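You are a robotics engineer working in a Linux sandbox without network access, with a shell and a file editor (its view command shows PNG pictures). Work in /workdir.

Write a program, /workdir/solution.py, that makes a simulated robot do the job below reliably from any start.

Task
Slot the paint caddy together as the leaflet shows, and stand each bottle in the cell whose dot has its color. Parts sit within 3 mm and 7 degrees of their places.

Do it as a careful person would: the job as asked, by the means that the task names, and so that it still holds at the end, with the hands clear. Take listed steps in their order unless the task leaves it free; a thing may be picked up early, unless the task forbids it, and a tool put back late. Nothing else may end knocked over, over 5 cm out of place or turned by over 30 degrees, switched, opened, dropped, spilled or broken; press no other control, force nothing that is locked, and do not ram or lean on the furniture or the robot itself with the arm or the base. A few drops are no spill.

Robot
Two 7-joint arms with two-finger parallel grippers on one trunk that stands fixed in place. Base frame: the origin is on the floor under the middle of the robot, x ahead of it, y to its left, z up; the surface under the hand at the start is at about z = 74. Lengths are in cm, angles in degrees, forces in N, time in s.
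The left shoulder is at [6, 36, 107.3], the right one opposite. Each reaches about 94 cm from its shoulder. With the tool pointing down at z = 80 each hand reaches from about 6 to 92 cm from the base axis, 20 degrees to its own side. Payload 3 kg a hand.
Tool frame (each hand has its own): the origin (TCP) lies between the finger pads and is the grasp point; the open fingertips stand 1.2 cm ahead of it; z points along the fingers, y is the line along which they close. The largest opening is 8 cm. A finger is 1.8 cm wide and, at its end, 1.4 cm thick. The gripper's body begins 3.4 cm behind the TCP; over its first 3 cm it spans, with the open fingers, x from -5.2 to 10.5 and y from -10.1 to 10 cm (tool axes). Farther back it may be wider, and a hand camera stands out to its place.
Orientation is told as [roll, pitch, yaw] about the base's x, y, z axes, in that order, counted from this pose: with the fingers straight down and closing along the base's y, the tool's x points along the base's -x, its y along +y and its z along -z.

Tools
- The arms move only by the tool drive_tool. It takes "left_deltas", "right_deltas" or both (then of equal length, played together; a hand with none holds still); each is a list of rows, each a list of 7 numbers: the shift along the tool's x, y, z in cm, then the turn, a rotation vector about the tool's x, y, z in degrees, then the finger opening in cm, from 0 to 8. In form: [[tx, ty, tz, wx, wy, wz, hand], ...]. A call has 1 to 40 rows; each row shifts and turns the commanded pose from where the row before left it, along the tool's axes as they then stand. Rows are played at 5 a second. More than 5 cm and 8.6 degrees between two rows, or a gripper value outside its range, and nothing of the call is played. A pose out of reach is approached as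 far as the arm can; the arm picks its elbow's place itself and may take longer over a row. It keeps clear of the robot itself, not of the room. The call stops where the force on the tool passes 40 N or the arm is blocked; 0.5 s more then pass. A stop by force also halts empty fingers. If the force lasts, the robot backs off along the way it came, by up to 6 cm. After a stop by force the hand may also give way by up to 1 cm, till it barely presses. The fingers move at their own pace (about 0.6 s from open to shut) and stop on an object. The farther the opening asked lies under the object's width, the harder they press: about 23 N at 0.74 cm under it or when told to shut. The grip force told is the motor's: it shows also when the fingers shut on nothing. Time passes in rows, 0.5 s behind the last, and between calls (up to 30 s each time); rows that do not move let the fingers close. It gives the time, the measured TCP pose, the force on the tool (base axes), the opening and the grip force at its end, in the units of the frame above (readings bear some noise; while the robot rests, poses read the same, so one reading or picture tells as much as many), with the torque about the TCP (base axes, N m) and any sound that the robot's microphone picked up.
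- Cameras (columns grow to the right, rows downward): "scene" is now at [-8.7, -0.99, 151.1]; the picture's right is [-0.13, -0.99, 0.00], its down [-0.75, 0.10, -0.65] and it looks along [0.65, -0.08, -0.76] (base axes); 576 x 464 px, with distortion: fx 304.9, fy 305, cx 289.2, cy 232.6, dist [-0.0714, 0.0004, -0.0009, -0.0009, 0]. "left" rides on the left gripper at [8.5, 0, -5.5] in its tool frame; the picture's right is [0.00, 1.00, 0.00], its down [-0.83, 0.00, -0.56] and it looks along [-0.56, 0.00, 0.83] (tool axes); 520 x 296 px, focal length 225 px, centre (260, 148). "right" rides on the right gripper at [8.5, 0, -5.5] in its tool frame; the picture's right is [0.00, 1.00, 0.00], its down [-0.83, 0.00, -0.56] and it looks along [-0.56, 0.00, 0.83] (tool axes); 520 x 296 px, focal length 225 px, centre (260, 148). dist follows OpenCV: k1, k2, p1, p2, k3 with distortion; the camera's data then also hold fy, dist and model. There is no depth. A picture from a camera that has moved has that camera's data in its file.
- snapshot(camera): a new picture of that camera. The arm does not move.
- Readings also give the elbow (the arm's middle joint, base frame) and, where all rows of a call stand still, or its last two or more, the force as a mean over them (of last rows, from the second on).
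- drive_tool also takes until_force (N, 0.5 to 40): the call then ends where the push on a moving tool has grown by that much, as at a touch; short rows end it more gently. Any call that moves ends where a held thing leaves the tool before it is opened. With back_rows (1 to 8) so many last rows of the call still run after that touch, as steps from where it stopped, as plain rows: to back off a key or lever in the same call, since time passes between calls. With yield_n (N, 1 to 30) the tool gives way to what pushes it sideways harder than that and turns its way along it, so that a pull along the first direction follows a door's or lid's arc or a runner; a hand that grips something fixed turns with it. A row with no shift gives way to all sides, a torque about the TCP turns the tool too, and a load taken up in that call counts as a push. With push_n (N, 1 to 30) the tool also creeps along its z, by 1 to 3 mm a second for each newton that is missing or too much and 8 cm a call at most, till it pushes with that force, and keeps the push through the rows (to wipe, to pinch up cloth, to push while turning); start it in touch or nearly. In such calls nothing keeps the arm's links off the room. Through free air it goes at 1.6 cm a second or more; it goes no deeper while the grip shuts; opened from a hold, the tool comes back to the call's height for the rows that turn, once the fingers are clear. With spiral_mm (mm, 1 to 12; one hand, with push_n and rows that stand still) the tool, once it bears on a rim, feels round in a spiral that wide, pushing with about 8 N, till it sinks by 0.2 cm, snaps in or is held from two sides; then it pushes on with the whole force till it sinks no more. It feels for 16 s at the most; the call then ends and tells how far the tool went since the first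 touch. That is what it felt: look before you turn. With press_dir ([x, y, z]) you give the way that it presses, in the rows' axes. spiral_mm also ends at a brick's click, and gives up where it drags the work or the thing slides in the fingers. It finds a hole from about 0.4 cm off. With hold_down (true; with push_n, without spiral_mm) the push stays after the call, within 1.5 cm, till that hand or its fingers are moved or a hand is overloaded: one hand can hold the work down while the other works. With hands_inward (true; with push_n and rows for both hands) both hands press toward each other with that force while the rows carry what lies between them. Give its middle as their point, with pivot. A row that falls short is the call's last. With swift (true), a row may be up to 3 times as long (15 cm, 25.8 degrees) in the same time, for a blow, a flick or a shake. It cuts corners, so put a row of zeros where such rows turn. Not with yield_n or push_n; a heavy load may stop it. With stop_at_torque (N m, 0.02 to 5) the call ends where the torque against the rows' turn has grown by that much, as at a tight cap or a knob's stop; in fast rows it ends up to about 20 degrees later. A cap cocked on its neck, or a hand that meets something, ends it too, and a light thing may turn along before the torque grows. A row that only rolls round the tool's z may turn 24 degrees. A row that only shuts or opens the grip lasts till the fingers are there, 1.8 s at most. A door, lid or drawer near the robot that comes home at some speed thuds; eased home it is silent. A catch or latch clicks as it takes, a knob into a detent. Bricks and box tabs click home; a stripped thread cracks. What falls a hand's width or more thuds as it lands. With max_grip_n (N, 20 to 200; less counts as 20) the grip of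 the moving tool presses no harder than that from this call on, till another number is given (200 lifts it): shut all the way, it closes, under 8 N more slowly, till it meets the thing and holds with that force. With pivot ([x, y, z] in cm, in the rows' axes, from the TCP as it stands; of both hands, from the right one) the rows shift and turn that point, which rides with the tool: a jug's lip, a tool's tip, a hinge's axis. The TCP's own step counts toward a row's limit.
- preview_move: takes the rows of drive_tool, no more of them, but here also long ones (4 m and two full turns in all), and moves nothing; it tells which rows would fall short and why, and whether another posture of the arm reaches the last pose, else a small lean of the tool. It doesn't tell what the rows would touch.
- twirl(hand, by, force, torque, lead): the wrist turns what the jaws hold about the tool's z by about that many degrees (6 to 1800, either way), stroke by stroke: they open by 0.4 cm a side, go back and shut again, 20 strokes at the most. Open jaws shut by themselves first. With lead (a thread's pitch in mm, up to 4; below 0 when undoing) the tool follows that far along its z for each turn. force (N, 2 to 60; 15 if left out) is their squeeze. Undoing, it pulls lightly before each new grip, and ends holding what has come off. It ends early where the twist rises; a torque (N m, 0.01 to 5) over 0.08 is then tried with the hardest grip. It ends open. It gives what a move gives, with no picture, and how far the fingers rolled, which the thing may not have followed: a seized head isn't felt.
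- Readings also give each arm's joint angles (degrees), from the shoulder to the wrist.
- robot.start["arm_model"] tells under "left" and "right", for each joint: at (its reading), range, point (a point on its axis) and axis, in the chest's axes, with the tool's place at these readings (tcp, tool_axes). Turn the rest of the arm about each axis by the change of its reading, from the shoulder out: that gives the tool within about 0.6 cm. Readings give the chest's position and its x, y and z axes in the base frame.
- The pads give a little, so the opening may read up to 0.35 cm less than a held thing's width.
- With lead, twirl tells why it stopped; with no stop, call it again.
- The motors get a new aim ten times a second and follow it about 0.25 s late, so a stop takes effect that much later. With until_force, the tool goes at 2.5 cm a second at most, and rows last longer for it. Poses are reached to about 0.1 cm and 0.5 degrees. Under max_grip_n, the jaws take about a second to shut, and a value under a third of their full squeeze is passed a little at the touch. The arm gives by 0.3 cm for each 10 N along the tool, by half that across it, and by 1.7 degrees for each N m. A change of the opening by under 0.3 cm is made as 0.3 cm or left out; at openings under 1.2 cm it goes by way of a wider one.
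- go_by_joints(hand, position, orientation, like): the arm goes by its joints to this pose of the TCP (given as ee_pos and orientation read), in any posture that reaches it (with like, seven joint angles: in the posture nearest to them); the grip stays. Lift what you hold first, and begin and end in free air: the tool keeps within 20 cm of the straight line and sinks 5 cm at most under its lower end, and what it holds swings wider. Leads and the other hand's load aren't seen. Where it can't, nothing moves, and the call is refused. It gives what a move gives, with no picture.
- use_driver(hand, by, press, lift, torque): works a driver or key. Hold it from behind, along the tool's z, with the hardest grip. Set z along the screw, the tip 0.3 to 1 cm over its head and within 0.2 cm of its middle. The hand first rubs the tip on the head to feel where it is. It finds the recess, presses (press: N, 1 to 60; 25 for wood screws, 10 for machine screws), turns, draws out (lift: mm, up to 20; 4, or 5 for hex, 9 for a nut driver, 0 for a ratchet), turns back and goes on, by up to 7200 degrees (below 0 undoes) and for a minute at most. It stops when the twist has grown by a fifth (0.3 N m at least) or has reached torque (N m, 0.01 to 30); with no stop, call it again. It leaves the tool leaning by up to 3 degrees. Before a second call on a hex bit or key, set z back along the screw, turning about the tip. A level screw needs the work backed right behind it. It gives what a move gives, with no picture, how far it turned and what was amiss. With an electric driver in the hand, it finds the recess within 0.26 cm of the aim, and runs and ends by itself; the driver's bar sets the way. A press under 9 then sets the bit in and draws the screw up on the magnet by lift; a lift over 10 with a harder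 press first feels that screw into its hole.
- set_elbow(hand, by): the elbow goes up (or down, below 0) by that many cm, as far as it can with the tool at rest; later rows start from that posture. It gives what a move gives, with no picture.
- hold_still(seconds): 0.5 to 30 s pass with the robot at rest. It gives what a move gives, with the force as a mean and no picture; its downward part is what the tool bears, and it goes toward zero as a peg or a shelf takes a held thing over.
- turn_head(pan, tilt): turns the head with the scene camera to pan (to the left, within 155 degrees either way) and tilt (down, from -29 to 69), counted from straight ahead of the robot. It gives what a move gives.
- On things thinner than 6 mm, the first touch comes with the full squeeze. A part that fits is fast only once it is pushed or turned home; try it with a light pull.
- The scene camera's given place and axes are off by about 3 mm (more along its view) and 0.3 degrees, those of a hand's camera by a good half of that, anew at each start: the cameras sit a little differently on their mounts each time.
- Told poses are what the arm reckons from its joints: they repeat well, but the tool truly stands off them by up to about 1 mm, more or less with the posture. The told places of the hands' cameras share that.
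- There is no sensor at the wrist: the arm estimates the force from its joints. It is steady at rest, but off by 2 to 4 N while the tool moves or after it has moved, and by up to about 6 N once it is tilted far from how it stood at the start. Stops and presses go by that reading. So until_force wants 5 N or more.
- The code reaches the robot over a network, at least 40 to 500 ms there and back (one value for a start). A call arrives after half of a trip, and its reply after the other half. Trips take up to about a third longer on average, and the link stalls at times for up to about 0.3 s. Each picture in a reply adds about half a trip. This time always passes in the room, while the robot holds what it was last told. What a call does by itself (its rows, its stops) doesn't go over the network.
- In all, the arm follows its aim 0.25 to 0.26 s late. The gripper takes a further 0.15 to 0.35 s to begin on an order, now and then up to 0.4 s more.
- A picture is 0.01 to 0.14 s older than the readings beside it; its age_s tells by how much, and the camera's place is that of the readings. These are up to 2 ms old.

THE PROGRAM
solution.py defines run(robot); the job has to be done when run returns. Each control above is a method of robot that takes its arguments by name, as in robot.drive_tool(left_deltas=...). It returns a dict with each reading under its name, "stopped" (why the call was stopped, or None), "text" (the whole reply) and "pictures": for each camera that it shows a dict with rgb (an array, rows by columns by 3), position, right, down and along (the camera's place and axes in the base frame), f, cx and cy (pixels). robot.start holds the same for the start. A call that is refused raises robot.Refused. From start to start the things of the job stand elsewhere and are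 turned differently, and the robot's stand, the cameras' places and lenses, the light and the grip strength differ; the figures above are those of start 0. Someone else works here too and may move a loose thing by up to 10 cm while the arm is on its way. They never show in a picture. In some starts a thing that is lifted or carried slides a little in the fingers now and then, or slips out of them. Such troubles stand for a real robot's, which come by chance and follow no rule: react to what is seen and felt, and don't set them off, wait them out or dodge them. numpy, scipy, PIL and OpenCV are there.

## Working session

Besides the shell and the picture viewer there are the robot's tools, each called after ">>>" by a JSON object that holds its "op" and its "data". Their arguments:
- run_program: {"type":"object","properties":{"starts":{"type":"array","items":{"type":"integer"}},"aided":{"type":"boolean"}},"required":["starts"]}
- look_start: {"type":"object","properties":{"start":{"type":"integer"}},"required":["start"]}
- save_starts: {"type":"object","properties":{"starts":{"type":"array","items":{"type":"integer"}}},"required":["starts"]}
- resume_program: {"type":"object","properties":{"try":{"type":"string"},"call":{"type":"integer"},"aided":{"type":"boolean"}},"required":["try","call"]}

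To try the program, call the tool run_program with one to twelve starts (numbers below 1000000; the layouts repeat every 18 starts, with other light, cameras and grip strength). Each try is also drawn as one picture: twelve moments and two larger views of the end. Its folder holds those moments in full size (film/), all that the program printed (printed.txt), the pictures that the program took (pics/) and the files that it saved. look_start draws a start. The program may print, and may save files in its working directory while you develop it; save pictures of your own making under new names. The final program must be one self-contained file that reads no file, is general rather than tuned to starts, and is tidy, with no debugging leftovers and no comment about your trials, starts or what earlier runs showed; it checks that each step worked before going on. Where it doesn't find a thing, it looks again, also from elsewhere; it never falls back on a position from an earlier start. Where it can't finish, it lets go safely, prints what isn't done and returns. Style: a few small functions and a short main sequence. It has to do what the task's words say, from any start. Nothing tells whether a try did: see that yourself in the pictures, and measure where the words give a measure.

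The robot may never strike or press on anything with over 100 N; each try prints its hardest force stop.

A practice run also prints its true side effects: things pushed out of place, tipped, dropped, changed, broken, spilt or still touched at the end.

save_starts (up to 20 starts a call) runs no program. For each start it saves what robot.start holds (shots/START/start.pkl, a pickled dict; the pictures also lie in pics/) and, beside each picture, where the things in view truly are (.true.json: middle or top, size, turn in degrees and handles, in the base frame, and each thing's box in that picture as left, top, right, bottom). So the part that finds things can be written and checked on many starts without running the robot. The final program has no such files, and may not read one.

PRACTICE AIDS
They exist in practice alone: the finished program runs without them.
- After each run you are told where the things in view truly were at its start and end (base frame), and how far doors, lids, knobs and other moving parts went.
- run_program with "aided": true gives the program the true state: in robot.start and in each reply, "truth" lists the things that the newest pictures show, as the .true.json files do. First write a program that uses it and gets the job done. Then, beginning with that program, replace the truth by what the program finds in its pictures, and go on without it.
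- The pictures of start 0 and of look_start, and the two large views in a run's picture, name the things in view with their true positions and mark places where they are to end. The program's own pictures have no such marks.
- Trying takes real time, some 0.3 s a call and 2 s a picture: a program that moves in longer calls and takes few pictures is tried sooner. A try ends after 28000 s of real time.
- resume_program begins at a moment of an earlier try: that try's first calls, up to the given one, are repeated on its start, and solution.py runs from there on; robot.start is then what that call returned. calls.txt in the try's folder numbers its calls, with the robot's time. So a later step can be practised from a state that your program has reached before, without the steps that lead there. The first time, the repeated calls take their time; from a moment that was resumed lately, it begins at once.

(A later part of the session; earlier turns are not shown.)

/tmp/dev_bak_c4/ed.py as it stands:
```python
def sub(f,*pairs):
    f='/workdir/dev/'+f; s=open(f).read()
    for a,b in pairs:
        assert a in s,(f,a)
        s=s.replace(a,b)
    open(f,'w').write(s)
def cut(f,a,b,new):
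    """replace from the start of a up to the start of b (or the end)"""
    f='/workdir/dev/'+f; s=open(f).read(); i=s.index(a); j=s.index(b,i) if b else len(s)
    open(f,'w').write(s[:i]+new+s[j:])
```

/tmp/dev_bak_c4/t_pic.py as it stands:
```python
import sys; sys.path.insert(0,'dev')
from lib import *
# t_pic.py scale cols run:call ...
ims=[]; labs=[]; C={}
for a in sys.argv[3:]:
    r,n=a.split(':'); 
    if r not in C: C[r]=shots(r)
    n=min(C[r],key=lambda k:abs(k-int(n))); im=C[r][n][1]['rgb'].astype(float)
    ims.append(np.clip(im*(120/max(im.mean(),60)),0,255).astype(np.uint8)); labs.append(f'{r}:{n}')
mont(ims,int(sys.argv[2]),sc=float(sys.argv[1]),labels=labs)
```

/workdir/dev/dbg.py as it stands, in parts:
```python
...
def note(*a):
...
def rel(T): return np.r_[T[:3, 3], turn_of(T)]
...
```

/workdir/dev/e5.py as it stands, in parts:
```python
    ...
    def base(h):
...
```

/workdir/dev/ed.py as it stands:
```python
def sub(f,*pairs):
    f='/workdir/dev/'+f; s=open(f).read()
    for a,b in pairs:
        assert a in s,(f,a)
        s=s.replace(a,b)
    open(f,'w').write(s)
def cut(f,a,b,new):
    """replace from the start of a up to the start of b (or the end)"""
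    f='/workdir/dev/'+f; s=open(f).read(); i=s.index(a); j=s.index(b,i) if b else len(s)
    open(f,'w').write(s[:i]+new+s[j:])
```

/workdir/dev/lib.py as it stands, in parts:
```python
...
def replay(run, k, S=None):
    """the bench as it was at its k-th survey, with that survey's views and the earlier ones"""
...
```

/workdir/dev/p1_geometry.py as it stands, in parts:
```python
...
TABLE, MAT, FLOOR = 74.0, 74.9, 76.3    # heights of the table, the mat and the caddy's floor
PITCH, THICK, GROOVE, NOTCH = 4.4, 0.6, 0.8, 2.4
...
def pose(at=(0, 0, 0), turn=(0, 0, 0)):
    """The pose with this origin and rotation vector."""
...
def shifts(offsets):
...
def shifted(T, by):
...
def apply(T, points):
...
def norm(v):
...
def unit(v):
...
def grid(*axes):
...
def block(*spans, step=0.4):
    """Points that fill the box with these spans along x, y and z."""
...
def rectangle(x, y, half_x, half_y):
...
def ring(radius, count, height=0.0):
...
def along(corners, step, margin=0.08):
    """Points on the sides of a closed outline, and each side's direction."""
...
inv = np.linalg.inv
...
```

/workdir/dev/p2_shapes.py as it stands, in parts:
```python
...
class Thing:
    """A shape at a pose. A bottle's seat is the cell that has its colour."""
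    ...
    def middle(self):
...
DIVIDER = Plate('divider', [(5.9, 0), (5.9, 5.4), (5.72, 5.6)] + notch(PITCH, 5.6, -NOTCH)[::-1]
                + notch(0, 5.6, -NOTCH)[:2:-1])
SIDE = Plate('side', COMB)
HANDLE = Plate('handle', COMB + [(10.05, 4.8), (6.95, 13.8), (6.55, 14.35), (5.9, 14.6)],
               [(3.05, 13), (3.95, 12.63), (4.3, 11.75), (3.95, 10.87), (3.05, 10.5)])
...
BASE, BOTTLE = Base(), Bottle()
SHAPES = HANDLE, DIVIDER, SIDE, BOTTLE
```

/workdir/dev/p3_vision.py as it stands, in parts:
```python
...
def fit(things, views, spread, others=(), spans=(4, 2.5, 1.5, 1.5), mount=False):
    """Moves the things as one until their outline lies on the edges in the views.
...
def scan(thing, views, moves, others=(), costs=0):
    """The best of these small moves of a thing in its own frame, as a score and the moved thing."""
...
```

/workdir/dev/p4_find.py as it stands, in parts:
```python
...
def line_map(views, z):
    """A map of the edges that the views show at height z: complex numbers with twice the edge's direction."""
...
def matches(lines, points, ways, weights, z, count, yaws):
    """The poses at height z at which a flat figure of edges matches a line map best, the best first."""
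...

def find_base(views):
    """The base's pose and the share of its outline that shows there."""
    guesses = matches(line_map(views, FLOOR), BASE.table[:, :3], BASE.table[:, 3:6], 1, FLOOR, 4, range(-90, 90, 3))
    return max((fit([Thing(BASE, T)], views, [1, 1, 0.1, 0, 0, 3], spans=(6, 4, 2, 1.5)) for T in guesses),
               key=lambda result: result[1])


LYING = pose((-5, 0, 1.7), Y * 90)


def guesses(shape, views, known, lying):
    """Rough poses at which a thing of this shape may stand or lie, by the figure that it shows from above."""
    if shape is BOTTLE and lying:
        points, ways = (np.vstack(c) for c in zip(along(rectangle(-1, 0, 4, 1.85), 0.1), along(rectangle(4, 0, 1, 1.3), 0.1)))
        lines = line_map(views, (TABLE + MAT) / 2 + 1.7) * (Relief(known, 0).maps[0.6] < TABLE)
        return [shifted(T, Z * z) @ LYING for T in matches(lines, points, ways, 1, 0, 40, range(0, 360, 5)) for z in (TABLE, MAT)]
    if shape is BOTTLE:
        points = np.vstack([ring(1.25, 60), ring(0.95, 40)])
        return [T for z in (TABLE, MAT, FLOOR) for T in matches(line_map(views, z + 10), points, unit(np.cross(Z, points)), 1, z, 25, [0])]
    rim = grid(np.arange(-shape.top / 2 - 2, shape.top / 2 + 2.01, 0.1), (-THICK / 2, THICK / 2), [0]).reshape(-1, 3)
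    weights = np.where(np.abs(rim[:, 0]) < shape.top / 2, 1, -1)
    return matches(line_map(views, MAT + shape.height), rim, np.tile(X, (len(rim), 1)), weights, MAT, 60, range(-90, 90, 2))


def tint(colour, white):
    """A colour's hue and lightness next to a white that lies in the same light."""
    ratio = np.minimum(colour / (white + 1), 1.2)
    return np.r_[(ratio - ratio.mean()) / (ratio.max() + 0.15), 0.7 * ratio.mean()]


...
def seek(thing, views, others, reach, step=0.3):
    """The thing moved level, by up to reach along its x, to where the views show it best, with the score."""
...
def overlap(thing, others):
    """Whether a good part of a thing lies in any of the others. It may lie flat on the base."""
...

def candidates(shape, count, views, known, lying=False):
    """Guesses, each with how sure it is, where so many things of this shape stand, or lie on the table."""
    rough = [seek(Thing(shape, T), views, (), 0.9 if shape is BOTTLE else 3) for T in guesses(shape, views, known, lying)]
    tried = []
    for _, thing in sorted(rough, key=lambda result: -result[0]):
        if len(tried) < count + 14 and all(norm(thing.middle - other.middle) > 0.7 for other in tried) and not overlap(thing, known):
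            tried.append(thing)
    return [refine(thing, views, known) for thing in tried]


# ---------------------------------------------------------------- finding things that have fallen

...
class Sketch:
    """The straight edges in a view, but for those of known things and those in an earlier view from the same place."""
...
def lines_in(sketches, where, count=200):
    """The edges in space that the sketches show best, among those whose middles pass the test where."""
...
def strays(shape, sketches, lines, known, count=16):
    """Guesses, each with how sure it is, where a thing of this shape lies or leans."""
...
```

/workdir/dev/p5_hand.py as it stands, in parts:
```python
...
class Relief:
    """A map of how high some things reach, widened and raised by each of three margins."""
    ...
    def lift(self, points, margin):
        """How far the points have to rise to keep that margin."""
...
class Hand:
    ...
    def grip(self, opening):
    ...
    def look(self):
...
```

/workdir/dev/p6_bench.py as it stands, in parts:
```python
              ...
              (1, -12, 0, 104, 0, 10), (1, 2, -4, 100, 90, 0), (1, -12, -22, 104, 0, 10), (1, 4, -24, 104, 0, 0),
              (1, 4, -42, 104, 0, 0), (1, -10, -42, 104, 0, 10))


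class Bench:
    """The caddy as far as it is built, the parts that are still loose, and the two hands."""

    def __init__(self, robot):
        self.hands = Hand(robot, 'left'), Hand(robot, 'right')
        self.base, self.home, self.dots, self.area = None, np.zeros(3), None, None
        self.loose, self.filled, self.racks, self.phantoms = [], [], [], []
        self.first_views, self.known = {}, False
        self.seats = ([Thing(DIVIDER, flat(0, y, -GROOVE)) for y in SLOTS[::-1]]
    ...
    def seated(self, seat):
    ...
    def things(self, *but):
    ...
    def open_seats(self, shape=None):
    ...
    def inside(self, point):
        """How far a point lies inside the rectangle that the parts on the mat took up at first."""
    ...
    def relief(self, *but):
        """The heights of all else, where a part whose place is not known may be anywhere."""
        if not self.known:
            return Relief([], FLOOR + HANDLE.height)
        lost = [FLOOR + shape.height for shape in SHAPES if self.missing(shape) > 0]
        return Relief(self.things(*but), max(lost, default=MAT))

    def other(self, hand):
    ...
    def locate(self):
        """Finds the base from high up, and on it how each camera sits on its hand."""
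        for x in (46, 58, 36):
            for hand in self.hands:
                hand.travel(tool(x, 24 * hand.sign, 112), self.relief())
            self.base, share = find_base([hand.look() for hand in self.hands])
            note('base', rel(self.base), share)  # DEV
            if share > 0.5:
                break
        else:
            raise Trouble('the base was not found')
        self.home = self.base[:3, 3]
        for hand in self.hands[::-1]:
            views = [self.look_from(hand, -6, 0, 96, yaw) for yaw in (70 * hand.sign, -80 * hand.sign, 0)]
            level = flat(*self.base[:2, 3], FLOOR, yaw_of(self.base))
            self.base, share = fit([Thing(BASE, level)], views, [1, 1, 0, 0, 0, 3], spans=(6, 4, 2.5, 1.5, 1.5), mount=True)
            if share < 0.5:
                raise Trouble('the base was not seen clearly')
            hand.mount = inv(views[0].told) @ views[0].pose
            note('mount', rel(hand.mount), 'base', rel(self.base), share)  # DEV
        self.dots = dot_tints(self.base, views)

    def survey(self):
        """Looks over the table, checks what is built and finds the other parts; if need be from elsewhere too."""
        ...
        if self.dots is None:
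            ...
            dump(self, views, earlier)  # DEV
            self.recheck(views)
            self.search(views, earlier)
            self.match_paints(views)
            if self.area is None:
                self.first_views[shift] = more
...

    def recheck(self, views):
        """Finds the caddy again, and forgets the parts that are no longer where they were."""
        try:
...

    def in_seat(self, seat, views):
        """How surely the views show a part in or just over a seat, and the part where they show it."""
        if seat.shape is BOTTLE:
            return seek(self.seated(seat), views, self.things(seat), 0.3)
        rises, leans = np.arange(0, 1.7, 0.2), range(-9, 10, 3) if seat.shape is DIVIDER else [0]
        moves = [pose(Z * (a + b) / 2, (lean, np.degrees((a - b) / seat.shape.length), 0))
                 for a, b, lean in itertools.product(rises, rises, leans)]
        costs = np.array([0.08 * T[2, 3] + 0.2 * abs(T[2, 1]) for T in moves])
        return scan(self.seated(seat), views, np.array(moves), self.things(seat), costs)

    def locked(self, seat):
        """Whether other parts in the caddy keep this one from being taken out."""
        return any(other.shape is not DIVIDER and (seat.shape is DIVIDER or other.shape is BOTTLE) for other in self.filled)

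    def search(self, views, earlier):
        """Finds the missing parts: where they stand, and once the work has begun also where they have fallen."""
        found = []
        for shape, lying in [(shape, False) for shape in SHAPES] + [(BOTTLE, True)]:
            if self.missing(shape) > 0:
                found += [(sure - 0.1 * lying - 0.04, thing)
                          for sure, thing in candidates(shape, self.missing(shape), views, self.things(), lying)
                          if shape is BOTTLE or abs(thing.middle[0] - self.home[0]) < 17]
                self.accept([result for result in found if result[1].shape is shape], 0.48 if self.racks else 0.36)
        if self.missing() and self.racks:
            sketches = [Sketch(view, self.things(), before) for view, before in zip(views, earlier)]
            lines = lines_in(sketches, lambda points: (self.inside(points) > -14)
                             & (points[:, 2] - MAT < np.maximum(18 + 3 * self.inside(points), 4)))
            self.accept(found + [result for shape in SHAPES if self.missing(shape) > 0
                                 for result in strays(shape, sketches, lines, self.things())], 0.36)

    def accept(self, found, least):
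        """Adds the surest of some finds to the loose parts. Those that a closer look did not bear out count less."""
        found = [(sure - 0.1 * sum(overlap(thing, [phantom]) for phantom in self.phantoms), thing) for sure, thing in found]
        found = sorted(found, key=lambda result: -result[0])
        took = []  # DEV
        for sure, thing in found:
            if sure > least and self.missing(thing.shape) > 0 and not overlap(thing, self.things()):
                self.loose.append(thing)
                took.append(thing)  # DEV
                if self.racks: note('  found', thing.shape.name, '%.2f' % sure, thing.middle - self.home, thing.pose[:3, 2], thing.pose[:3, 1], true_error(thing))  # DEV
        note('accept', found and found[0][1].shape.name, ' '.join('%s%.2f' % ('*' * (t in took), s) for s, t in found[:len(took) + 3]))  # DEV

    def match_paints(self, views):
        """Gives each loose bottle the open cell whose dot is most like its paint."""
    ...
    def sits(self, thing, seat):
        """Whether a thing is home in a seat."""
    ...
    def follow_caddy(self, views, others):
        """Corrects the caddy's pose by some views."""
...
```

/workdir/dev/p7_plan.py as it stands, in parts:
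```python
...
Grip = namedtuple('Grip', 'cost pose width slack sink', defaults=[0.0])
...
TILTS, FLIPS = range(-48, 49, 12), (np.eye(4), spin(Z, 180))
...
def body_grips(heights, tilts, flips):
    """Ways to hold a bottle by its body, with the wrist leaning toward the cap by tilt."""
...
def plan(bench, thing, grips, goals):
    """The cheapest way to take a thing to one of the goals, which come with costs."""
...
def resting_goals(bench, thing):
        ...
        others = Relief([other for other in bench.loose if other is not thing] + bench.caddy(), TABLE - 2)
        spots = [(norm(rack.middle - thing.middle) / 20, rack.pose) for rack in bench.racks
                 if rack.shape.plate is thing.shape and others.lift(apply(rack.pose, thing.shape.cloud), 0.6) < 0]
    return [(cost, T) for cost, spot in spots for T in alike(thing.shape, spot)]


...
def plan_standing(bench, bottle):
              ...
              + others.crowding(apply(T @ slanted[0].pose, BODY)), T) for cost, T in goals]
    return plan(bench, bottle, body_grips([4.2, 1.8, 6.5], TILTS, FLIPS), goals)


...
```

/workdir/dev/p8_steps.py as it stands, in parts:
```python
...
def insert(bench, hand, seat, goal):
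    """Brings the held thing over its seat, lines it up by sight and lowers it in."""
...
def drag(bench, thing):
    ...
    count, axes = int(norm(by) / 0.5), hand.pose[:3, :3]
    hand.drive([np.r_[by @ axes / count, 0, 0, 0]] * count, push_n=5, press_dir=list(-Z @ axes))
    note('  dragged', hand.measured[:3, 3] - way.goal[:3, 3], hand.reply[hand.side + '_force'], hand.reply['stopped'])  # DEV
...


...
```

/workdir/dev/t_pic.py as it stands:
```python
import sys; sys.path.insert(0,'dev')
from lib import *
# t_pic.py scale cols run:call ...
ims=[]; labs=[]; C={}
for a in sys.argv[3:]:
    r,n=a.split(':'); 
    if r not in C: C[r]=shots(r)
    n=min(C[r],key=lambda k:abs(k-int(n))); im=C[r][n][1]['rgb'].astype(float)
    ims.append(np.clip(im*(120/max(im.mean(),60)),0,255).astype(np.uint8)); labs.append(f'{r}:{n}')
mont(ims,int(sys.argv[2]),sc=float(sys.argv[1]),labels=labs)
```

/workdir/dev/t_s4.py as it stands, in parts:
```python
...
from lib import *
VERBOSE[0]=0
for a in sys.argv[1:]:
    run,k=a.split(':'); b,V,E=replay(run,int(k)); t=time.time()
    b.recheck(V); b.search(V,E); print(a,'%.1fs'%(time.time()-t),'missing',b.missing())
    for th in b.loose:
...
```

```bash
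cd /workdir && for p in 66:557 66:773 66:1063 70:158 70:218 75:403 79:430; do s=${p%:*}; n=${p#*:}; echo "== $p"; grep -E "TAKE|PASS" runs/018_start$s/notes.txt | awk -F'[][ ]' -v n=$n '$2<=n' | tail -1 | cut -c1-200; awk -v n=$n '$1>=n-1 && $1<=n' runs/018_start$s/moves.txt | cut -c1-330; done
```

```text
== 66:557
[541 1254] TAKE side FALLEN [-10.34  26.89   0.2 ] right cost 12.3 grip [ -4.   1.   3. -78.   0.   0.] 4.8 pick [ 11.  -8.   0. -34.] put [ 40.  -0.   0. 156.] 86.0
556 1317.3 set_e r [57.01, 28.41, 85.44] [-16.2, -28.9, 118.2] F [-0.8, 0.2, -2.8] w 4.66 24.4 E [ 30 -16 118] {'hand': 'right', 'by': 30} right hand out of reach, approached as far as the arm can: row 1
557 1320.9 drive r [58.33, 27.32, 86.42] [-32.2, -20.2, 150.0] F [0.0, 0.1, -1.2] w 0.94 0.0 E [ 32 -19 117]  stopped in row 14 (right hand): the held thing left the tool; the commanded pose is now the measured one
== 66:773
[760 1777] TAKE bottle  [-13.47  -6.85   3.6 ] left cost 3.5 grip [ 0.  0.  9.  0. 12.  0.] 2.5 pick [ 12.  -0.   0. -90.] put [-0. 12.  0.  0.] 76.2
772 1801.4 set_e l [59.66, 1.13, 102.6] [-0.4, 8.4, -45.0] F [-0.4, 1.5, -0.1] w 2.52 24.0 E [ 32  36 127] {'hand': 'left', 'by': 30} left hand out of reach, approached as far as the arm can: row 1
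773 1805.2 drive l [67.66, 4.48, 102.69] [-0.8, 11.9, -2.5] F [-1.7, 2.0, -0.7] w 2.52 24.3 E [ 37  36 118]  left hand out of reach, approached as far as the arm can: row 14 (row 14: joint 1 at its end (1 is at the shoulder); short by 0.4 cm and 2.0 degrees)
== 66:1063
[1057 2418] TAKE bottle  [ 21.67 -26.72  -0.36] right cost 6.7 grip [  -0.    0.    4.   -0. -102.   -0.] 3.4 pick [ -0. -12.   0.  -0.] put [12. -0.  0. 90.] 76.6
1062 2427.5 drive r [85.19, -22.07, 79.91] [0.2, -11.8, -0.1] F [-2.8, 1.0, 1.3] w 4.81 0.1 E [ 37 -27 114]  
1063 2430.1 drive r [85.3, -22.07, 77.74] [0.4, -11.7, -0.1] F [-0.3, -1.2, 2.4] w 4.81 0.0 E [ 37 -28 113] {'until_force': 10} stopped in row 8 (right hand): the force on the tool changed by as much as was asked; the commanded pose now lies on the row's line, as far along as the tool got
== 70:158
[146 249] TAKE divider FALLEN [ 6.97 14.38  0.18] left cost 4.7 grip [ -5.   1.   3. -90.  -0.   0.] 5.6 pick [  0.  12.  -0. -19.] put [-45.   0.   0. -12.] 82.2
157 286.0 drive l [57.15, 10.87, 79.94] [-3.8, 11.3, -18.8] F [0.1, -1.4, -1.4] w 5.53 32.8 E [ 28  26 129]  
158 287.8 drive l [56.83, 10.15, 84.69] [-5.9, 10.0, -18.8] F [1.3, -2.4, -0.4] w 4.54 0.0 E [ 26  28 132]  stopped in row 7 (left hand): the held thing left the tool; the commanded pose is now the measured one
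== 70:218
[213 395]   PASS [   5.    0.    5.  -19.    0. -179.] [ 46.  21.  85.  41. -23. -33.] [ 39. -22.   0. 150.] seen [ 0.03  0.01 -0.    0.26  0.3   0.56] 0.65 err [-0.04 -0.04  0.06] tilt 46
217 406.3 drive r [43.5, 0.21, 96.39] [-44.7, 0.1, 150.5] F [-0.6, -1.1, -0.7] w 2.63 0.1 E [ 22 -39 136]  
218 408.1 drive r [43.47, 8.48, 96.41] [-45.0, 0.0, 150.6] F [1.1, -2.6, -1.4] w 2.63 0.0 E [ 29 -34 130]  right hand out of reach, approached as far as the arm can: row 4 (row 4: joint 1, 6 at its end (1 is at the shoulder); short by 1.4 cm and 0.0 degrees)
== 75:403
[373 768]   PASS [   9.    0.    4.  -37.    0. -176.] [ 60.   6.  83.  38. -34. -37.] [ 39. -22.   0. 150.] seen [ 0.02 -0.03  0.   -0.16 -0.    0.01] 0.71 err [0.07 0.11 0.01] tilt 49
402 831.7 set_e r [61.2, 21.89, 82.92] [0.2, -24.4, 0.0] F [-1.3, 0.9, -1.0] w 1.37 0.0 E [ 23 -10 117] {'hand': 'right', 'by': 30} right hand out of reach, approached as far as the arm can: row 1
403 832.6 drive r [61.18, 21.9, 84.97] [0.2, -24.4, 0.0] F [-0.9, 0.5, -0.1] w 1.37 0.1 E [ 23 -11 119]  right hand out of reach, approached as far as the arm can: row 1 (row 1: the arm would meet the other arm; short by 1.5 cm and 0.0 degrees)
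== 79:430
[429 860] TAKE side FALLEN [-12.99  31.41  -0.28] right cost 11.1 grip [ -9.   1.   3. -84.   0.   0.] 4.8 pick [ -0.  -8.   0. -19.] put [ 36. -21.   0. 138.] 82.7
430 885.0 drive r [51.36, 24.24, 87.99] [2.3, -7.2, -19.1] F [-0.4, 0.7, -0.3] w 5.67 0.0 E [ 24 -14 123]  right hand out of reach, approached as far as the arm can: row 26 (row 26: the arm would meet the other arm; short by 0.6 cm and 0.0 degrees)
```

```bash
cd /workdir && python3 - <<'E'
import re,glob,numpy as np
np.set_printoptions(suppress=True,linewidth=170)
for f in sorted(glob.glob('runs/018_*/notes.txt')):
    out=[]; prev={}
    for l in open(f):
        if 'elbow' in l:
            side=l.split()[3]; a=[np.array(x.split(),float) for x in re.findall(r'\[([^\]]*)\]',l)]
            flipped=abs(a[2][2])>90
            if flipped and not prev.get(side): out.append((side,a[0][0],a[1][:4],a[2][:4]))
            prev[side]=flipped
    print(f[5:16],*out[:2])
E
grep elbow runs/018_start75/notes.txt | sed -n 5,16p | cut -c1-120
```

```text
018_start61
018_start62
018_start66 ('left', np.float64(638.0), array([  99.,  -40., -105.,  145.]), array([ 109.,  -25., -110.,  141.]))
018_start68
018_start69 ('right', np.float64(442.0), array([-72.,  33.,  93., 148.]), array([-84.,  15., 114., 152.]))
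018_start70 ('right', np.float64(221.0), array([153., -28., -91., 142.]), array([ 150.,  -13., -102.,  150.]))
018_start75
018_start78
018_start79
018_start80
[18 31]   elbow right [  9.  22.  16. 107.  -7.  52. -51.] [  9.  22.  16. 107.  -7.  52. -51.] [-0.01  0.    0.    0.  
[28 53]   elbow left [ 24.  42.  20.  75. -15.  65.   7.] [ 24.  42.  20.  75. -15.  65.   7.] [-0.01 -0.01 -0.    0.   
[31 57]   elbow left [ 20.  44.  27.  75. -20.  66. -32.] [ 27.  42.  17.  75. -12.  65. -35.] [ 0.   0.   0.   0.1 -0. 
[48 86]   elbow right [ -5. -19. -18. 140.  -7.  59. -19.] [ -5. -19. -18. 140.  -7.  59. -19.] [ 0.01  0.02 -0.02  0.  
[66 145]   elbow right [   6.   37.   19.   95.  -20.   45. -104.] [   6.   37.   19.   95.  -20.   45. -104.] [ 0.01  0
[69 149]   elbow right [  16.   57.   22.   68.  -32.   50. -133.] [  22.   56.   14.   68.  -23.   48. -137.] [ 0.01  0
[93 200]   elbow right [  22.   37.   16.  102.  -28.   35. -124.] [  22.   37.   16.  102.  -28.   35. -124.] [ 0.    0
[137 288]   elbow right [ 10. -21. -32. 139. -13.  60. -14.] [ -6. -19. -18. 140.  -7.  59. -19.] [-0.04 -0.02  0.03 -0.
[174 358]   elbow left [ 34.  26. -18.  94.   9.  61.  89.] [ 34.  26. -18.  94.   9.  61.  89.] [ 0.  0.  0. -0. -0. -0
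[185 380]   elbow right [  9.  12.  18. 106.   1.  71.  27.] [  9.  12.  18. 106.   1.  71.  27.] [ 0.  0.  0.  0. -0.  
[187 384]   elbow right [  4.  22.  20.  97.  -6.  67. -23.] [  4.  22.  20.  97.  -6.  67. -22.] [-0. -0.  0. -0.  0. -
[190 388]   elbow right [ -0.  31.  24.  88. -13.  64. -64.] [ 16.  29.   4.  88.  -2.  63. -70.] [-0.02 -0.05 -0.03 -0.
```

```bash
cd /workdir && grep -v elbow runs/018_start66/notes.txt | awk -F'[][ ]' '$2>=1057 && $2<=1125' | grep -E "TAKE|seen|grip|TROUBLE" | cut -c1-190; awk '$1>=1059 && $1<=1066' runs/018_start66/moves.txt | cut -c1-130;  awk '$1>=1103 && $1<=1112' runs/018_start66/moves.txt | cut -c1-130; python3 dev/t_pic.py 1.5 2 018_start66:1060 018_start66:1109
```

```text
[1057 2418] TAKE bottle  [ 21.67 -26.72  -0.36] right cost 6.7 grip [  -0.    0.    4.   -0. -102.   -0.] 3.4 pick [ -0. -12.   0.  -0.] put [12. -0.  0. 90.] 76.6
[1060 2423]   seen [ 0.1  -0.15 -0.04 -0.27  0.   -0.  ] 0.61 err [-0.32 -0.06  0.12] tilt 90
[1063 2430] TROUBLE the hand met something on its way to the bottle
[1102 2511] TAKE bottle  [ 21.56 -26.79  -0.41] right cost 6.9 grip [  -0.    0.    2.   -0. -102.   -0.] 3.4 pick [ -0. -12.   0.  -0.] put [10. -6.  0. 60.] 76.6
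[1105 2519]   seen [ 0.13 -0.12 -0.01 -0.06  0.    0.  ] 0.64 err [-0.3  -0.07  0.08] tilt 90
[1109 2526]   grip [ 0.03  0.   -0.11 -0.06 -0.04  0.  ] 3.34 err [-0.38  0.01  0.1 ] tilt 90
[1117 2545] TAKE bottle  [  2.   -30.     0.28] right cost 8.3 grip [ -0.   0.   7.   0. -50.   0.] 3.4 pick [-35.  20.   0.  60.] put [ 43. -25.   0.  60.] 74.9
[1120 2550]   seen [-0.16 -0.11  0.21 -0.64 -0.    0.  ] 0.69 err [-0.11 -0.    0.16] tilt 90
[1124 2557]   grip [ 0.02 -0.02 -0.03 -0.06  0.01 -0.  ] 3.36 err [-0.07 -0.03  0.1 ] tilt 90
1059 2423.4 drive r [85.22, -21.98, 82.3] [-0.2, -12.1, -0.5] F [-0.6, 0.0, -0.7] w 4.81 0.0 E [ 36 -27 116]  
1061 2425.5 set_e r [85.22, -21.98, 82.32] [-0.2, -12.1, -0.5] F [-0.6, 0.0, -0.7] w 4.81 0.0 E [ 36 -27 116] {'hand': 'right', 'b
1062 2427.5 drive r [85.19, -22.07, 79.91] [0.2, -11.8, -0.1] F [-2.8, 1.0, 1.3] w 4.81 0.1 E [ 37 -27 114]  
1063 2430.1 drive r [85.3, -22.07, 77.74] [0.4, -11.7, -0.1] F [-0.3, -1.2, 2.4] w 4.81 0.0 E [ 37 -28 113] {'until_force': 10} st
1064 2431.7 drive l [45.94, 48.87, 105.87] [-0.3, -0.2, 0.0] F [-1.2, 1.3, 1.2] w 4.12 0.1 E [  0  46 138]  
1065 2433.6 drive l [45.92, 48.89, 109.84] [-0.3, -0.1, 0.0] F [-0.9, 1.2, 0.7] w 4.12 0.0 E [ -2  46 137]  
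1066 2435.2 drive r [85.17, -22.07, 77.75] [0.5, -11.7, -0.2] F [0.2, -1.5, 2.2] w 5.59 0.1 E [ 37 -28 113]  
1103 2514.8 set_e r [54.21, -37.21, 104.09] [0.2, 10.0, 0.0] F [0.3, 1.6, -0.4] w 7.98 0.1 E [ 12 -37 139] {'hand': 'right', 'by':
1104 2519.1 drive r [82.82, -22.04, 82.15] [0.0, -11.9, 0.1] F [-1.0, -0.6, 0.7] w 4.79 0.0 E [ 35 -27 119]  
1106 2521.7 drive r [82.95, -21.99, 79.84] [0.0, -12.0, 0.0] F [0.2, -1.7, 1.0] w 4.79 0.0 E [ 36 -27 117]  
1107 2524.3 drive r [82.9, -22.04, 76.25] [0.0, -12.0, 0.0] F [-0.7, -1.6, -0.2] w 4.79 0.1 E [ 37 -27 115] {'until_force': 10} 
1108 2526.4 drive r [82.9, -22.07, 76.21] [0.0, -12.0, 0.0] F [-0.8, -1.6, -0.3] w 3.34 23.4 E [ 37 -27 115]  
1110 2529.2 drive r [82.82, -22.03, 78.22] [0.0, -12.0, 0.0] F [0.1, -1.8, -1.9] w 3.34 24.2 E [ 36 -27 116]  
1111 2532.7 drive r [72.88, -25.19, 79.56] [0.4, -10.4, 32.9] F [-0.6, -0.6, -1.5] w 3.34 23.7 E [ 33 -32 126]  
1112 2535.9 drive r [64.94, -27.67, 80.54] [0.3, -12.2, 59.2] F [0.3, -0.8, -2.1] w 3.34 24.4 E [ 29 -36 130]  
```

View /workdir/v/a.png

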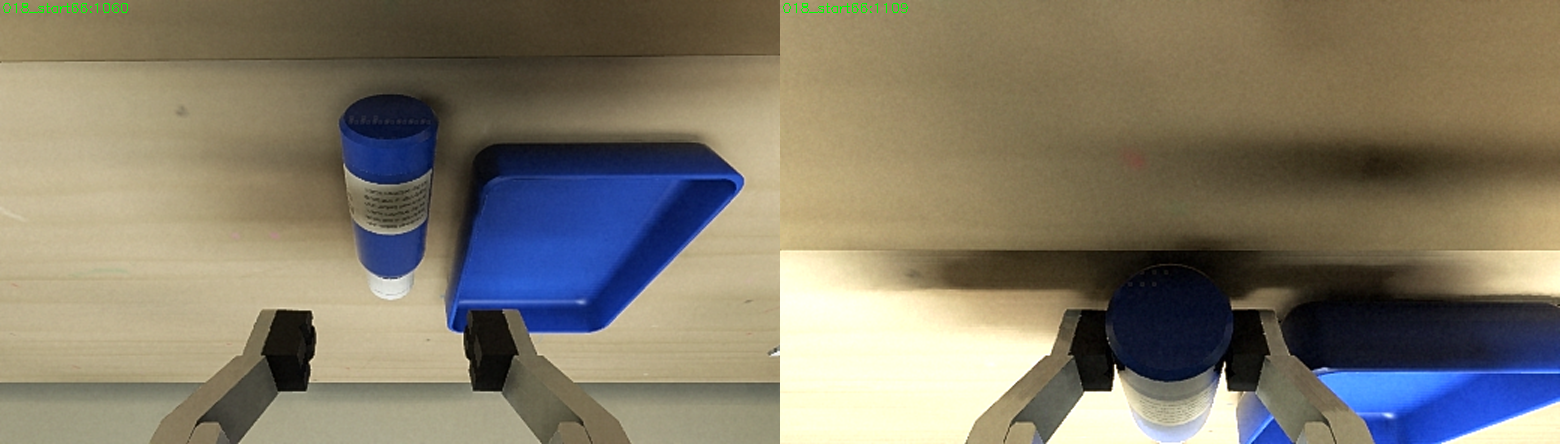

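```bash
cd /workdir && grep -v elbow runs/018_start66/notes.txt | awk -F'[][ ]' '$2>=330 && $2<=541' | grep -E "TAKE|found|DRAG|dragged|TROUBLE|FORCED" | cut -c1-170;  awk '$1>=372 && $1<=378' runs/018_start66/moves.txt | cut -c1-330; echo; grep -v elbow runs/018_start78/notes.txt | awk -F'[][ ]' '$2>=270 && $2<=610' | grep -E "TAKE|found|accept|TROUBLE|FORCED|seats" | cut -c1-170
```

```text
[334 766] TROUBLE the side slipped out of the fingers
[371 838]   found side 0.59 [ 1.25 18.45  0.44] [-0.5  -0.87 -0.02] [-0.02 -0.02  1.  ] err [ 0.01 -0.02  0.02] tilt 90
[371 838] DRAG side [ 0.92 18.24  0.21] by [-13.49  10.35   0.  ] left [ -0.   0.   0. -90.]
[377 878]   dragged [ 0.02 -0.15 -0.7 ] [2.0, -3.6, 3.1] None
[408 941] DRAG side [ 0.98 18.36  0.2 ] by [-13.49  10.35   0.  ] left [ -0.   0.   0. -90.]
[413 965]   dragged [-0.17 -0.1  -0.08] [1.2, -0.4, 3.7] None
[448 1033] DRAG side [ 0.93 18.13  0.18] by [-13.49  10.35   0.  ] left [ -0.   0.   0. -90.]
[453 1058]   dragged [-0.27 -0.15 -0.07] [2.1, -1.6, 3.1] None
[490 1129]   found side 0.68 [-10.08  26.64   0.43] [-0.52 -0.85 -0.02] [-0.01 -0.02  1.  ] err [ 0.18 -0.03  0.  ] tilt 90
[490 1129] TAKE side FALLEN [-10.37  26.41   0.21] right cost 12.6 grip [ -9.   1.   3. -78.   0.   0.] 4.8 pick [ 11.  -7.   0. -31.] put [ 34. -19.   0. 150.] 85.0
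[500 1170] FORCED DROP 14 [46.82, 35.35, 79.47]
[500 1171] TROUBLE the side slipped out of the fingers
[541 1254]   found side 0.68 [-10.07  27.12   0.41] [-0.56 -0.83 -0.03] [-0.02 -0.02  1.  ] err [ 0.19 -0.06 -0.01] tilt 90
[541 1254] TAKE side FALLEN [-10.34  26.89   0.2 ] right cost 12.3 grip [ -4.   1.   3. -78.   0.   0.] 4.8 pick [ 11.  -8.   0. -34.] put [ 40.  -0.   0. 156.] 86.0
372 859.7 drive r [45.98, -39.27, 106.06] [0.0, -0.1, -0.1] F [2.1, -1.4, -0.4] w 8.0 0.0 E [  0 -35 139]  
373 861.0 set_e l [46.0, 48.79, 105.95] [0.0, -0.1, -0.3] F [0.2, 0.7, -1.0] w 7.98 0.0 E [  1  38 139] {'hand': 'left', 'by': 30} left hand out of reach, approached as far as the arm can: row 1
374 864.7 drive l [56.56, 35.26, 92.02] [0.1, 0.0, -48.5] F [-0.9, 1.1, 0.0] w 0.0 19.1 E [ 18  35 138]  
375 867.4 drive l [65.63, 23.62, 80.23] [0.3, 0.0, -89.9] F [-0.1, 0.0, -0.6] w 0.0 18.8 E [ 30  31 129]  
376 870.2 drive l [65.61, 23.64, 78.22] [0.2, 0.0, -89.9] F [0.8, 1.0, -0.8] w 0.0 18.8 E [ 31  31 128] {'until_force': 5} stopped in row 9 (left hand): the force on the tool changed by as much as was asked; the commanded pose now lies on the row's line, as far along as the tool got
377 877.8 drive l [52.18, 33.79, 77.56] [0.5, -0.1, -90.0] F [2.0, -3.6, 3.1] w 0.0 18.5 E [ 26  35 133] {'push_n': 5, 'press_dir': [np.float64(1.2268077425249378e-16), np.float64(-0.003490651415223732), np.float64(0.9999939076577904)]} 
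378 879.4 drive l [52.13, 33.95, 81.36] [0.1, -0.1, -90.0] F [-0.4, -0.1, -2.0] w 0.0 18.7 E [ 23  35 135]  

[309 588] seats 0.50 0.44 0.42 0.40 0.42 0.46 0.41 0.70
[309 588] accept handle 0.16 0.14 0.13
[309 588] accept handle 0.22 0.21 0.20
[346 672] seats 0.51 0.44 0.43 0.41 0.40 0.41 0.44 0.70
[346 672] accept handle 0.15 0.15 0.13
[346 672] accept handle 0.23 0.23 0.23
[389 769] seats 0.51 0.44 0.44 0.41 0.41 0.41 0.41 0.69
[389 769] accept handle 0.12 0.11 0.09
[389 769] accept handle 0.22 0.21 0.21
[389 769] TROUBLE no handle can be found
[436 871] seats 0.50 0.44 0.42 0.40 0.41 0.43 0.40 0.71
[436 871] accept handle 0.18 0.14 0.13
[436 871] accept handle 0.32 0.24 0.23
[477 958] seats 0.50 0.44 0.42 0.40 0.40 0.40 0.44 0.71
[477 958] accept handle 0.15 0.14 0.13
[477 958] accept handle 0.26 0.25 0.23
[515 1050] seats 0.50 0.43 0.42 0.40 0.42 0.41 0.41 0.71
[515 1050] accept handle 0.13 0.10 0.09
[515 1050] accept handle 0.23 0.22 0.21
[515 1050] TROUBLE no handle can be found
[555 1145] seats 0.50 0.45 0.43 0.40 0.42 0.44 0.41 0.70
[555 1145] accept handle 0.15 0.13 0.12
[555 1145]   found handle 0.66 [1.45 0.15 9.69] [-0.    0.01  1.  ] [1.   0.01 0.  ] err [-0.   -0.01  0.03] tilt 0
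[555 1145] accept handle *0.66 0.26 0.22 0.20
[555 1145] TAKE handle FALLEN [1.45 0.02 9.62] right cost 3.5 grip [  0.   0.  14.   0. -12.   0.] 0.6 pick [12.  0. -0. 90.] put [12.  0. -0. 90.] 74.9
[609 1264] seats 0.62 0.59 0.61 0.56 0.63 0.63 0.71 0.72
[609 1264] TAKE handle  [12.93 -3.12  5.87] right cost 2.6 grip [  0.   0.  14.   0. -12.   0.] 0.6 pick [12.  0. -0. 90.] put [12.  0. -0. 90.] 76.3
```

```bash
cd /workdir && python3 - <<'E'
import sys; sys.path.insert(0,'dev')
from ed import *
cut('p4_find.py', "def find_base(views):", "def tint(", '''LYING = pose((-5, 0, 1.7), Y * 90)


def guesses(shape, views, known, level, lying):
    """Rough poses at which a thing may stand or lie on a level, by the figure that it shows from above."""
    levels = (TABLE, MAT) if level == MAT else (level,)
    if shape is BASE:
        return matches(line_map(views, level), BASE.table[:, :3], BASE.table[:, 3:6], 1, level, 8, range(-90, 90, 3))
    if shape is BOTTLE and lying:
        sides = along(rectangle(-1, 0, 4, 1.85), 0.1), along(rectangle(4, 0, 1, 1.3), 0.1)
        lines = line_map(views, np.mean(levels) + 1.7) * (Relief(known, 0).maps[0.6] < level + 0.8)
        found = matches(lines, *map(np.vstack, zip(*sides)), 1, 0, 40, range(0, 360, 5))
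        return [shifted(T, Z * z) @ LYING for T in found for z in levels]
    if shape is BOTTLE:
        rings = np.vstack([ring(1.25, 60), ring(0.95, 40)])
        return [T for z in levels for T in matches(line_map(views, z + 10), rings, unit(np.cross(Z, rings)), 1, z, 25, [0])]
    rim = grid(np.arange(-shape.top / 2 - 2, shape.top / 2 + 2.01, 0.1), (-THICK / 2, THICK / 2), [0]).reshape(-1, 3)
    weights = np.where(np.abs(rim[:, 0]) < shape.top / 2, 1, -1)
    return matches(line_map(views, level + shape.height), rim, np.tile(X, (len(rim), 1)), weights, level, 60, range(-90, 90, 2))


''')
cut('p4_find.py', "def candidates(", "# ---------------------------------------------------------------- finding things that have fallen", '''def candidates(shape, count, views, known, level, lying):
    """Guesses, each with how sure it is, where so many things of this shape stand or lie on a level."""
    rough = [seek(Thing(shape, T), views, (), 0.9 if shape is BOTTLE else 3) for T in guesses(shape, views, known, level, lying)]
    tried = []
    for _, thing in sorted(rough, key=lambda result: -result[0]):
        if len(tried) < count and all(norm(thing.middle - other.middle) > 0.7 for other in tried) and not overlap(thing, known):
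            tried.append(thing)
    return [(refine if level == MAT else settle)(thing, views, known) for thing in tried]


''')
sub('p6_bench.py',
("            self.base, share = find_base([hand.look() for hand in self.hands])\n", "            share = self.find_caddy([hand.look() for hand in self.hands])\n"),
("""            self.recheck(views)
            self.search(views, earlier)
            self.match_paints(views)
""", """            self.take_stock(views, earlier)
"""))
cut('p6_bench.py', "    def recheck(self", "    def in_seat(", '''    def take_stock(self, views, earlier):
        """Forgets the parts that are no longer where they were, and searches for them."""
        self.find_caddy(views)
        seen = [(settle if thing.fallen else refine)(thing, views, self.things(thing)) for thing in self.loose]
        note('loose', ' '.join('%s%.2f' % (t.shape.name[0], s) for s, t in seen))  # DEV
        self.loose = [thing for sure, thing in seen if sure > 0.34]
        self.search(views, earlier)
        self.find_caddy(views)
        self.follow_caddy(views, self.loose)
        seen, missing = {seat: self.in_seat(seat, views) for seat in self.filled}, self.missing()
        note('seats', ' '.join('%s%.2f' % ('' if self.sits(t, seat) else '!' + str(rel(inv(self.seated(seat).pose) @ t.pose)), s) for seat, (s, t) in seen.items()))  # DEV
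        for seat, (sure, thing) in seen.items():
            if sure < 0.22:
                self.filled.remove(seat)
            elif not self.sits(thing, seat) and not self.locked(seat):
                self.filled.remove(seat)
                self.loose.append(thing)
        if self.missing() > missing:
            self.search(views, earlier)
        self.match_paints(views)

    def find_caddy(self, views):
        """Finds the caddy where it was, or else anywhere. Gives the share of its outline that shows."""
        def fitted(base):
            parts = [Thing(BASE, base)] + [Thing(seat.shape, base @ seat.pose) for seat in self.filled]
            return fit(parts, views, [1, 1, 0.1, 0, 0, 3], self.loose, spans=(6, 4, 2, 1.5))

        results = [(None, -1) if self.base is None else fitted(self.base)]
        if results[0][1] < 0.5:
            results += map(fitted, guesses(BASE, views, (), FLOOR, False))
        self.base, share = max(results, key=lambda result: result[1])
        note('find_caddy', self.base[:3, 3], ' '.join('%.2f' % r[1] for r in results))  # DEV
        return share

''')
sub('p6_bench.py',
("""        if seat.shape is BOTTLE:
            return seek(self.seated(seat), views, self.things(seat), 0.3)
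        rises, leans = np.arange(0, 1.7, 0.2), range(-9, 10, 3) if seat.shape is DIVIDER else [0]
        moves = [pose(Z * (a + b) / 2, (lean, np.degrees((a - b) / seat.shape.length), 0))
                 for a, b, lean in itertools.product(rises, rises, leans)]
        costs = np.array([0.08 * T[2, 3] + 0.2 * abs(T[2, 1]) for T in moves])
        return scan(self.seated(seat), views, np.array(moves), self.things(seat), costs)
""", """        if seat.shape is BOTTLE:
            moves = shifts(block((-0.3, 0.3), (-0.3, 0.3), (0, 0), step=0.15))
        else:
            rises, leans = np.arange(0, 1.7, 0.2), range(-9, 10, 3) if seat.shape is DIVIDER else [0]
            moves = np.array([pose(Z * (a + b) / 2, (lean, np.degrees((a - b) / seat.shape.length), 0))
                              for a, b, lean in itertools.product(rises, rises, leans)])
        costs = 0.08 * moves[:, 2, 3] + 0.2 * np.abs(moves[:, 2, 1])
        sure, thing = scan(self.seated(seat), views, moves, self.things(seat), costs)
        return sure, Thing(thing.shape, thing.pose, fallen=True)
"""))
cut('p6_bench.py', "    def search(self", "    def accept(", '''    def search(self, views, earlier):
        """Finds the missing parts on the table, and once the work has begun also wherever they may have fallen."""
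        def on_level(level, shape, lying):
            found = candidates(shape, self.missing(shape) + (14 if level == MAT else 4), views, self.things(), level, lying)
            return [(sure - 0.04 - 0.1 * lying, thing) for sure, thing in found
                    if shape is BOTTLE or abs(thing.middle[0] - self.home[0]) < 17]

        def wanted():
            return ((shape, lying) for shape, lying in STANCES if self.missing(shape) > 0)

        doubtful = []
        for stance in wanted():
            found = on_level(MAT, *stance)
            self.accept(found, 0.48 if self.racks else 0.36)
            doubtful += found
        if self.missing() and self.racks:
            sketches = [Sketch(view, self.things(), before) for view, before in zip(views, earlier)]
            lines = lines_in(sketches, lambda points: (self.inside(points) > -14)
                             & (points[:, 2] - MAT < np.maximum(18 + 3 * self.inside(points), 4)))
            found = [self.in_seat(seat, views) for seat in self.open_seats() if self.missing(seat.shape) > 0]
            found += [result for shape, lying in wanted() if not lying for result in strays(shape, sketches, lines, self.things())]
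            self.accept(found, 0.55)
            found += [result for stance in wanted() for level in (FLOOR, FLOOR + NOTCH, FLOOR + SIDE.height)
                      for result in on_level(level, *stance)]
            self.accept(found + doubtful, 0.36)

''')
sub('p6_bench.py', ("lost = [FLOOR + shape.height for shape in SHAPES if self.missing(shape) > 0]", "lost = [FLOOR + shape.height for shape, _ in STANCES if self.missing(shape) > 0]"),
("class Bench:", "# The shapes to search for, and whether they lie.\nSTANCES = (HANDLE, False), (DIVIDER, False), (SIDE, False), (BOTTLE, False), (BOTTLE, True)\n\n\nclass Bench:"),
("          (1, 4, -42, 104, 0, 0), (1, -10, -42, 104, 0, 10))\n\n\n", "          (1, 4, -42, 104, 0, 0), (1, -10, -42, 104, 0, 10))\n"))
sub('p2_shapes.py', ("\nSHAPES = HANDLE, DIVIDER, SIDE, BOTTLE", ""))
sub('p7_plan.py',
("""        spots = [(norm(rack.middle - thing.middle) / 20, rack.pose) for rack in bench.racks
                 if rack.shape.plate is thing.shape and others.lift(apply(rack.pose, thing.shape.cloud), 0.6) < 0]
""", """        spots = [(norm(rack.middle - thing.middle) / 20 + 2 * (rack.shape.plate is not thing.shape), rack.pose)
                 for rack in bench.racks if rack.shape.plate.length >= thing.shape.length
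                 and others.lift(apply(rack.pose, thing.shape.cloud), 0.6) < 0]
"""),
("""    return plan(bench, bottle, body_grips([4.2, 1.8, 6.5], TILTS, FLIPS), goals)
""", """    grips = body_grips([4.2, 1.8, 6.5], TILTS, FLIPS)
    return plan(bench, bottle, grips + [Grip(grip.cost + 5, grip.pose @ pose(-0.8 * Z), grip.width, 1.0, 0.8) for grip in grips], goals)
"""))
sub('p8_steps.py', ("push_n=5, press_dir=list(-Z @ axes)", "push_n=8, press_dir=(-Z @ axes).tolist()"))
sub('t_s4.py', ("b.recheck(V); b.search(V,E);", "b.take_stock(V,E);"), ("VERBOSE[0]=0", "VERBOSE[0]=1"))
E
python3 dev/t_s4.py 018_start61:3 018_start61:6 018_start68:4 018_start62:5 018_start78:2 2>&1 | grep -v -E "^paints|^loose" | cut -c1-170
```

```text
find_caddy [74.38 -5.08 76.35] 0.34 0.13 0.13 0.13 0.12 0.13 0.12 0.13 0.12
accept handle 0.12 0.10 0.09
  found handle 0.69 [-4.17 -0.62  5.31] [-1.    0.   -0.01] [-0.01 -0.    1.  ] 
accept handle *0.69 0.69 0.31 0.27
accept handle 0.69 0.69 0.31
find_caddy [74.38 -5.08 76.35] 0.69
  caddy [ 0.    0.01  0.04  0.05 -0.08  0.01] 0.69 n 5495
seats 0.55 0.53 0.51 0.48 0.51 0.55 0.71 0.56
018_start61:3 31.5s missing 0
bottle [  1.71 -46.95  -0.5 ] [ 0.06 -1.    0.  ] [ 1.    0.06 -0.  ]
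   no hand can move the bottle as it should 0.9s
   the bottle does not lie flat 0.0s
handle [-4.18 -0.55  5.13] [-1.    0.   -0.01] [-0.01 -0.    1.  ]
   right 3.0 [  2.2   0.4  13.8  88.6 -18.8 -18.8] 1.6 0.0 from [24. -0.  0. 90.] to [47. -0.  0. 11.] 1.0s
   left 6.1 [ -4.5   0.   13.8   0.  168.    0. ] 0.6 0.0 from [ -47.   -0.    0. -156.] to [ -0. -12.   0.  -0.] 1.0s
  drag left -5.1 [-2.74 20.82  0.  ] [ -0.   0.   0. -90.]
find_caddy [76.98 29.08 76.35] 0.12 0.14 0.15 0.16 0.16 0.14 0.18 0.14 0.16
accept handle 0.13 0.11 0.10
accept divider 0.40 0.24 0.23
  found handle 0.68 [-1.67  9.43  5.33] [-1.   -0.02 -0.  ] [-0. -0.  1.] 
accept handle *0.68 0.68 0.48 0.46
  found divider 0.48 [18.86  4.11 -0.14] [ 0.73 -0.13 -0.67] [0.67 0.01 0.74] 
  found divider 0.40 [ 0.77 -6.71  2.04] [0. 0. 1.] [ 0.01  1.   -0.  ] 
  found divider 0.38 [ 0.85 -2.35  2.93] [-0.03  0.03  1.  ] [ 0.02  1.   -0.03] 
accept handle 0.68 0.68 *0.48 0.46 0.45 0.42
find_caddy [78.82 20.18 76.44] 0.18 0.18 0.18 0.18 0.17 0.18 0.18 0.18 0.16
  caddy [ 0.12 -0.01  0.14  0.13  0.12 -0.14] 0.19 n 6396
Traceback (most recent call last):
  File "/workdir/dev/t_s4.py", line 6, in <module>
    b.take_stock(V,E); print(a,'%.1fs'%(time.time()-t),'missing',b.missing())
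    ~~~~~~~~~~~~^^^^^
  File "/workdir/dev/p6_bench.py", line 130, in take_stock
    self.follow_caddy(views, self.loose)
    ~~~~~~~~~~~~~~~~~^^^^^^^^^^^^^^^^^^^
  File "/workdir/dev/p6_bench.py", line 238, in follow_caddy
    raise Trouble('the caddy is not where it was')
lib.Trouble: the caddy is not where it was
```

```bash
cd /workdir && python3 - <<'E'
import sys; sys.path.insert(0,'dev')
from ed import *
sub('p6_bench.py', ("""        self.base, share = max(results, key=lambda result: result[1])
""", """        base, share = max(results, key=lambda result: result[1])
        self.base = base if share > 0.25 or self.base is None else self.base
"""))
E
python3 dev/t_s4.py 018_start68:4 018_start62:5 018_start78:2 2>&1 | grep -v -E "^paints|^loose|caddy" | cut -c1-170
python3 - <<'E'
import sys; sys.path.insert(0,'dev')
from lib import *
for run,k in (('018_start68',4),('018_start68',3),('018_start68',2),('018_start78',11),('018_start78',9),('018_start61',2)):
    b,V,E=replay(run,k); print(len(b.filled),b.base[:3,3]); b.base=shifted(b.base,(3,6,0)); b.find_caddy(V)
E
```

```text
seats 0.68 0.56 0.54 0.45 0.54 0.55 0.65 0.66 0.59 0.80 0.84 0.73 0.87 0.61 0.85 0.64 0.84 0.87
018_start68:4 3.7s missing 0
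bottle [ 0.78 24.93  0.43] [-0.11 -0.99 -0.  ] [ 0.99 -0.11 -0.01]
   left 12.1 [-1.2  0.   4.2  0.  90.   0. ] 3.4 0.8 from [ -1.  -9.   0. -96.] to [  -0.    0.    0. -150.] 1.2s
   the bottle does not lie flat 0.0s
accept bottle 0.27 0.26 0.25
accept bottle 0.24 0.23 0.21
accept bottle 0.41 0.38 0.32
  found bottle 0.41 [12.44 -4.27  2.14] [ 0.41 -0.26 -0.87] [ 0.53  0.85 -0.01] 
accept bottle *0.41 0.38 0.32 0.30
seats 0.58 0.54 0.54 0.51 0.53 0.55 0.58 0.67 0.60 0.75 0.57 0.86
018_start62:5 34.4s missing 0
bottle [-10.42 -47.5   -0.35] [-0.04 -1.    0.  ] [ 1.   -0.04 -0.  ]
   right 14.3 [ -1.2   0.    4.2 127.3   0.  127.3] 3.4 0.8 from [-0.  0.  0. 88.] to [ 0.  0. -0.  0.] 0.9s
   the bottle does not lie flat 0.0s
bottle [-16.45 -46.95  -0.49] [ 0.01 -1.   -0.  ] [ 1.    0.01 -0.  ]
   right 13.3 [ -0.4   0.    1.8 127.3   0.  127.3] 3.4 0.0 from [ 0.  0. -0. 90.] to [  0.   0.  -0. -30.] 0.9s
   the bottle does not lie flat 0.0s
bottle [12.29 -4.42  2.14] [ 0.41 -0.26 -0.87] [ 0.53  0.85 -0.01]
   right 12.7 [ -0.3   0.    4.1 113.3   0.  139.9] 3.4 0.0 from [ 43.  27.  -0. 135.] to [ 0. 12. -0.  0.] 0.6s
   the bottle does not lie flat 0.0s
accept handle 0.16 0.13 0.13
  found handle 0.66 [1.44 0.16 9.69] [-0.    0.01  1.  ] [-1.   -0.01 -0.  ] 
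accept handle *0.66 0.22 0.21 0.20
accept handle 0.66 0.22 0.21
seats 0.58 0.54 0.52 0.52 0.55 0.55 0.65 0.70
018_start78:2 25.5s missing 0
handle [1.45 0.02 9.62] [-0.    0.01  1.  ] [-1.   -0.01 -0.  ]
   right 3.2 [  0.    0.   13.8   0.  180.    0. ] 0.6 0.0 from [-1. -0.  0. 90.] to [ 0.  0. -0. 90.] 0.1s
   the handle does not lie flat 0.0s
18 [59.77 10.04 76.25]
find_caddy [62.77 16.04 76.25] 0.18 0.13 0.12 0.11 0.14 0.16 0.16 0.17 0.14
13 [59.51 10.06 76.38]
find_caddy [62.51 16.06 76.38] 0.15 0.13 0.13 0.11 0.14 0.12 0.13 0.13 0.13
8 [59.62 10.07 76.35]
find_caddy [59.74  9.97 76.32] 0.14 0.12 0.68 0.11 0.10 0.34 0.11 0.11 0.14
19 [59.42 -9.97 76.26]
find_caddy [62.42 -3.97 76.26] 0.18 0.11 0.09 0.11 0.09 0.11 0.09 0.16 0.15
8 [ 59.45 -10.03  76.31]
find_caddy [ 59.45 -10.03  76.31] 0.12 0.12 0.76 0.11 0.10 0.10 0.14 0.09 0.11
4 [74.41 -5.08 76.35]
find_caddy [74.41 -5.07 76.35] 0.12 0.81 0.59 0.61 0.44 0.31 0.45 0.46 0.13
```

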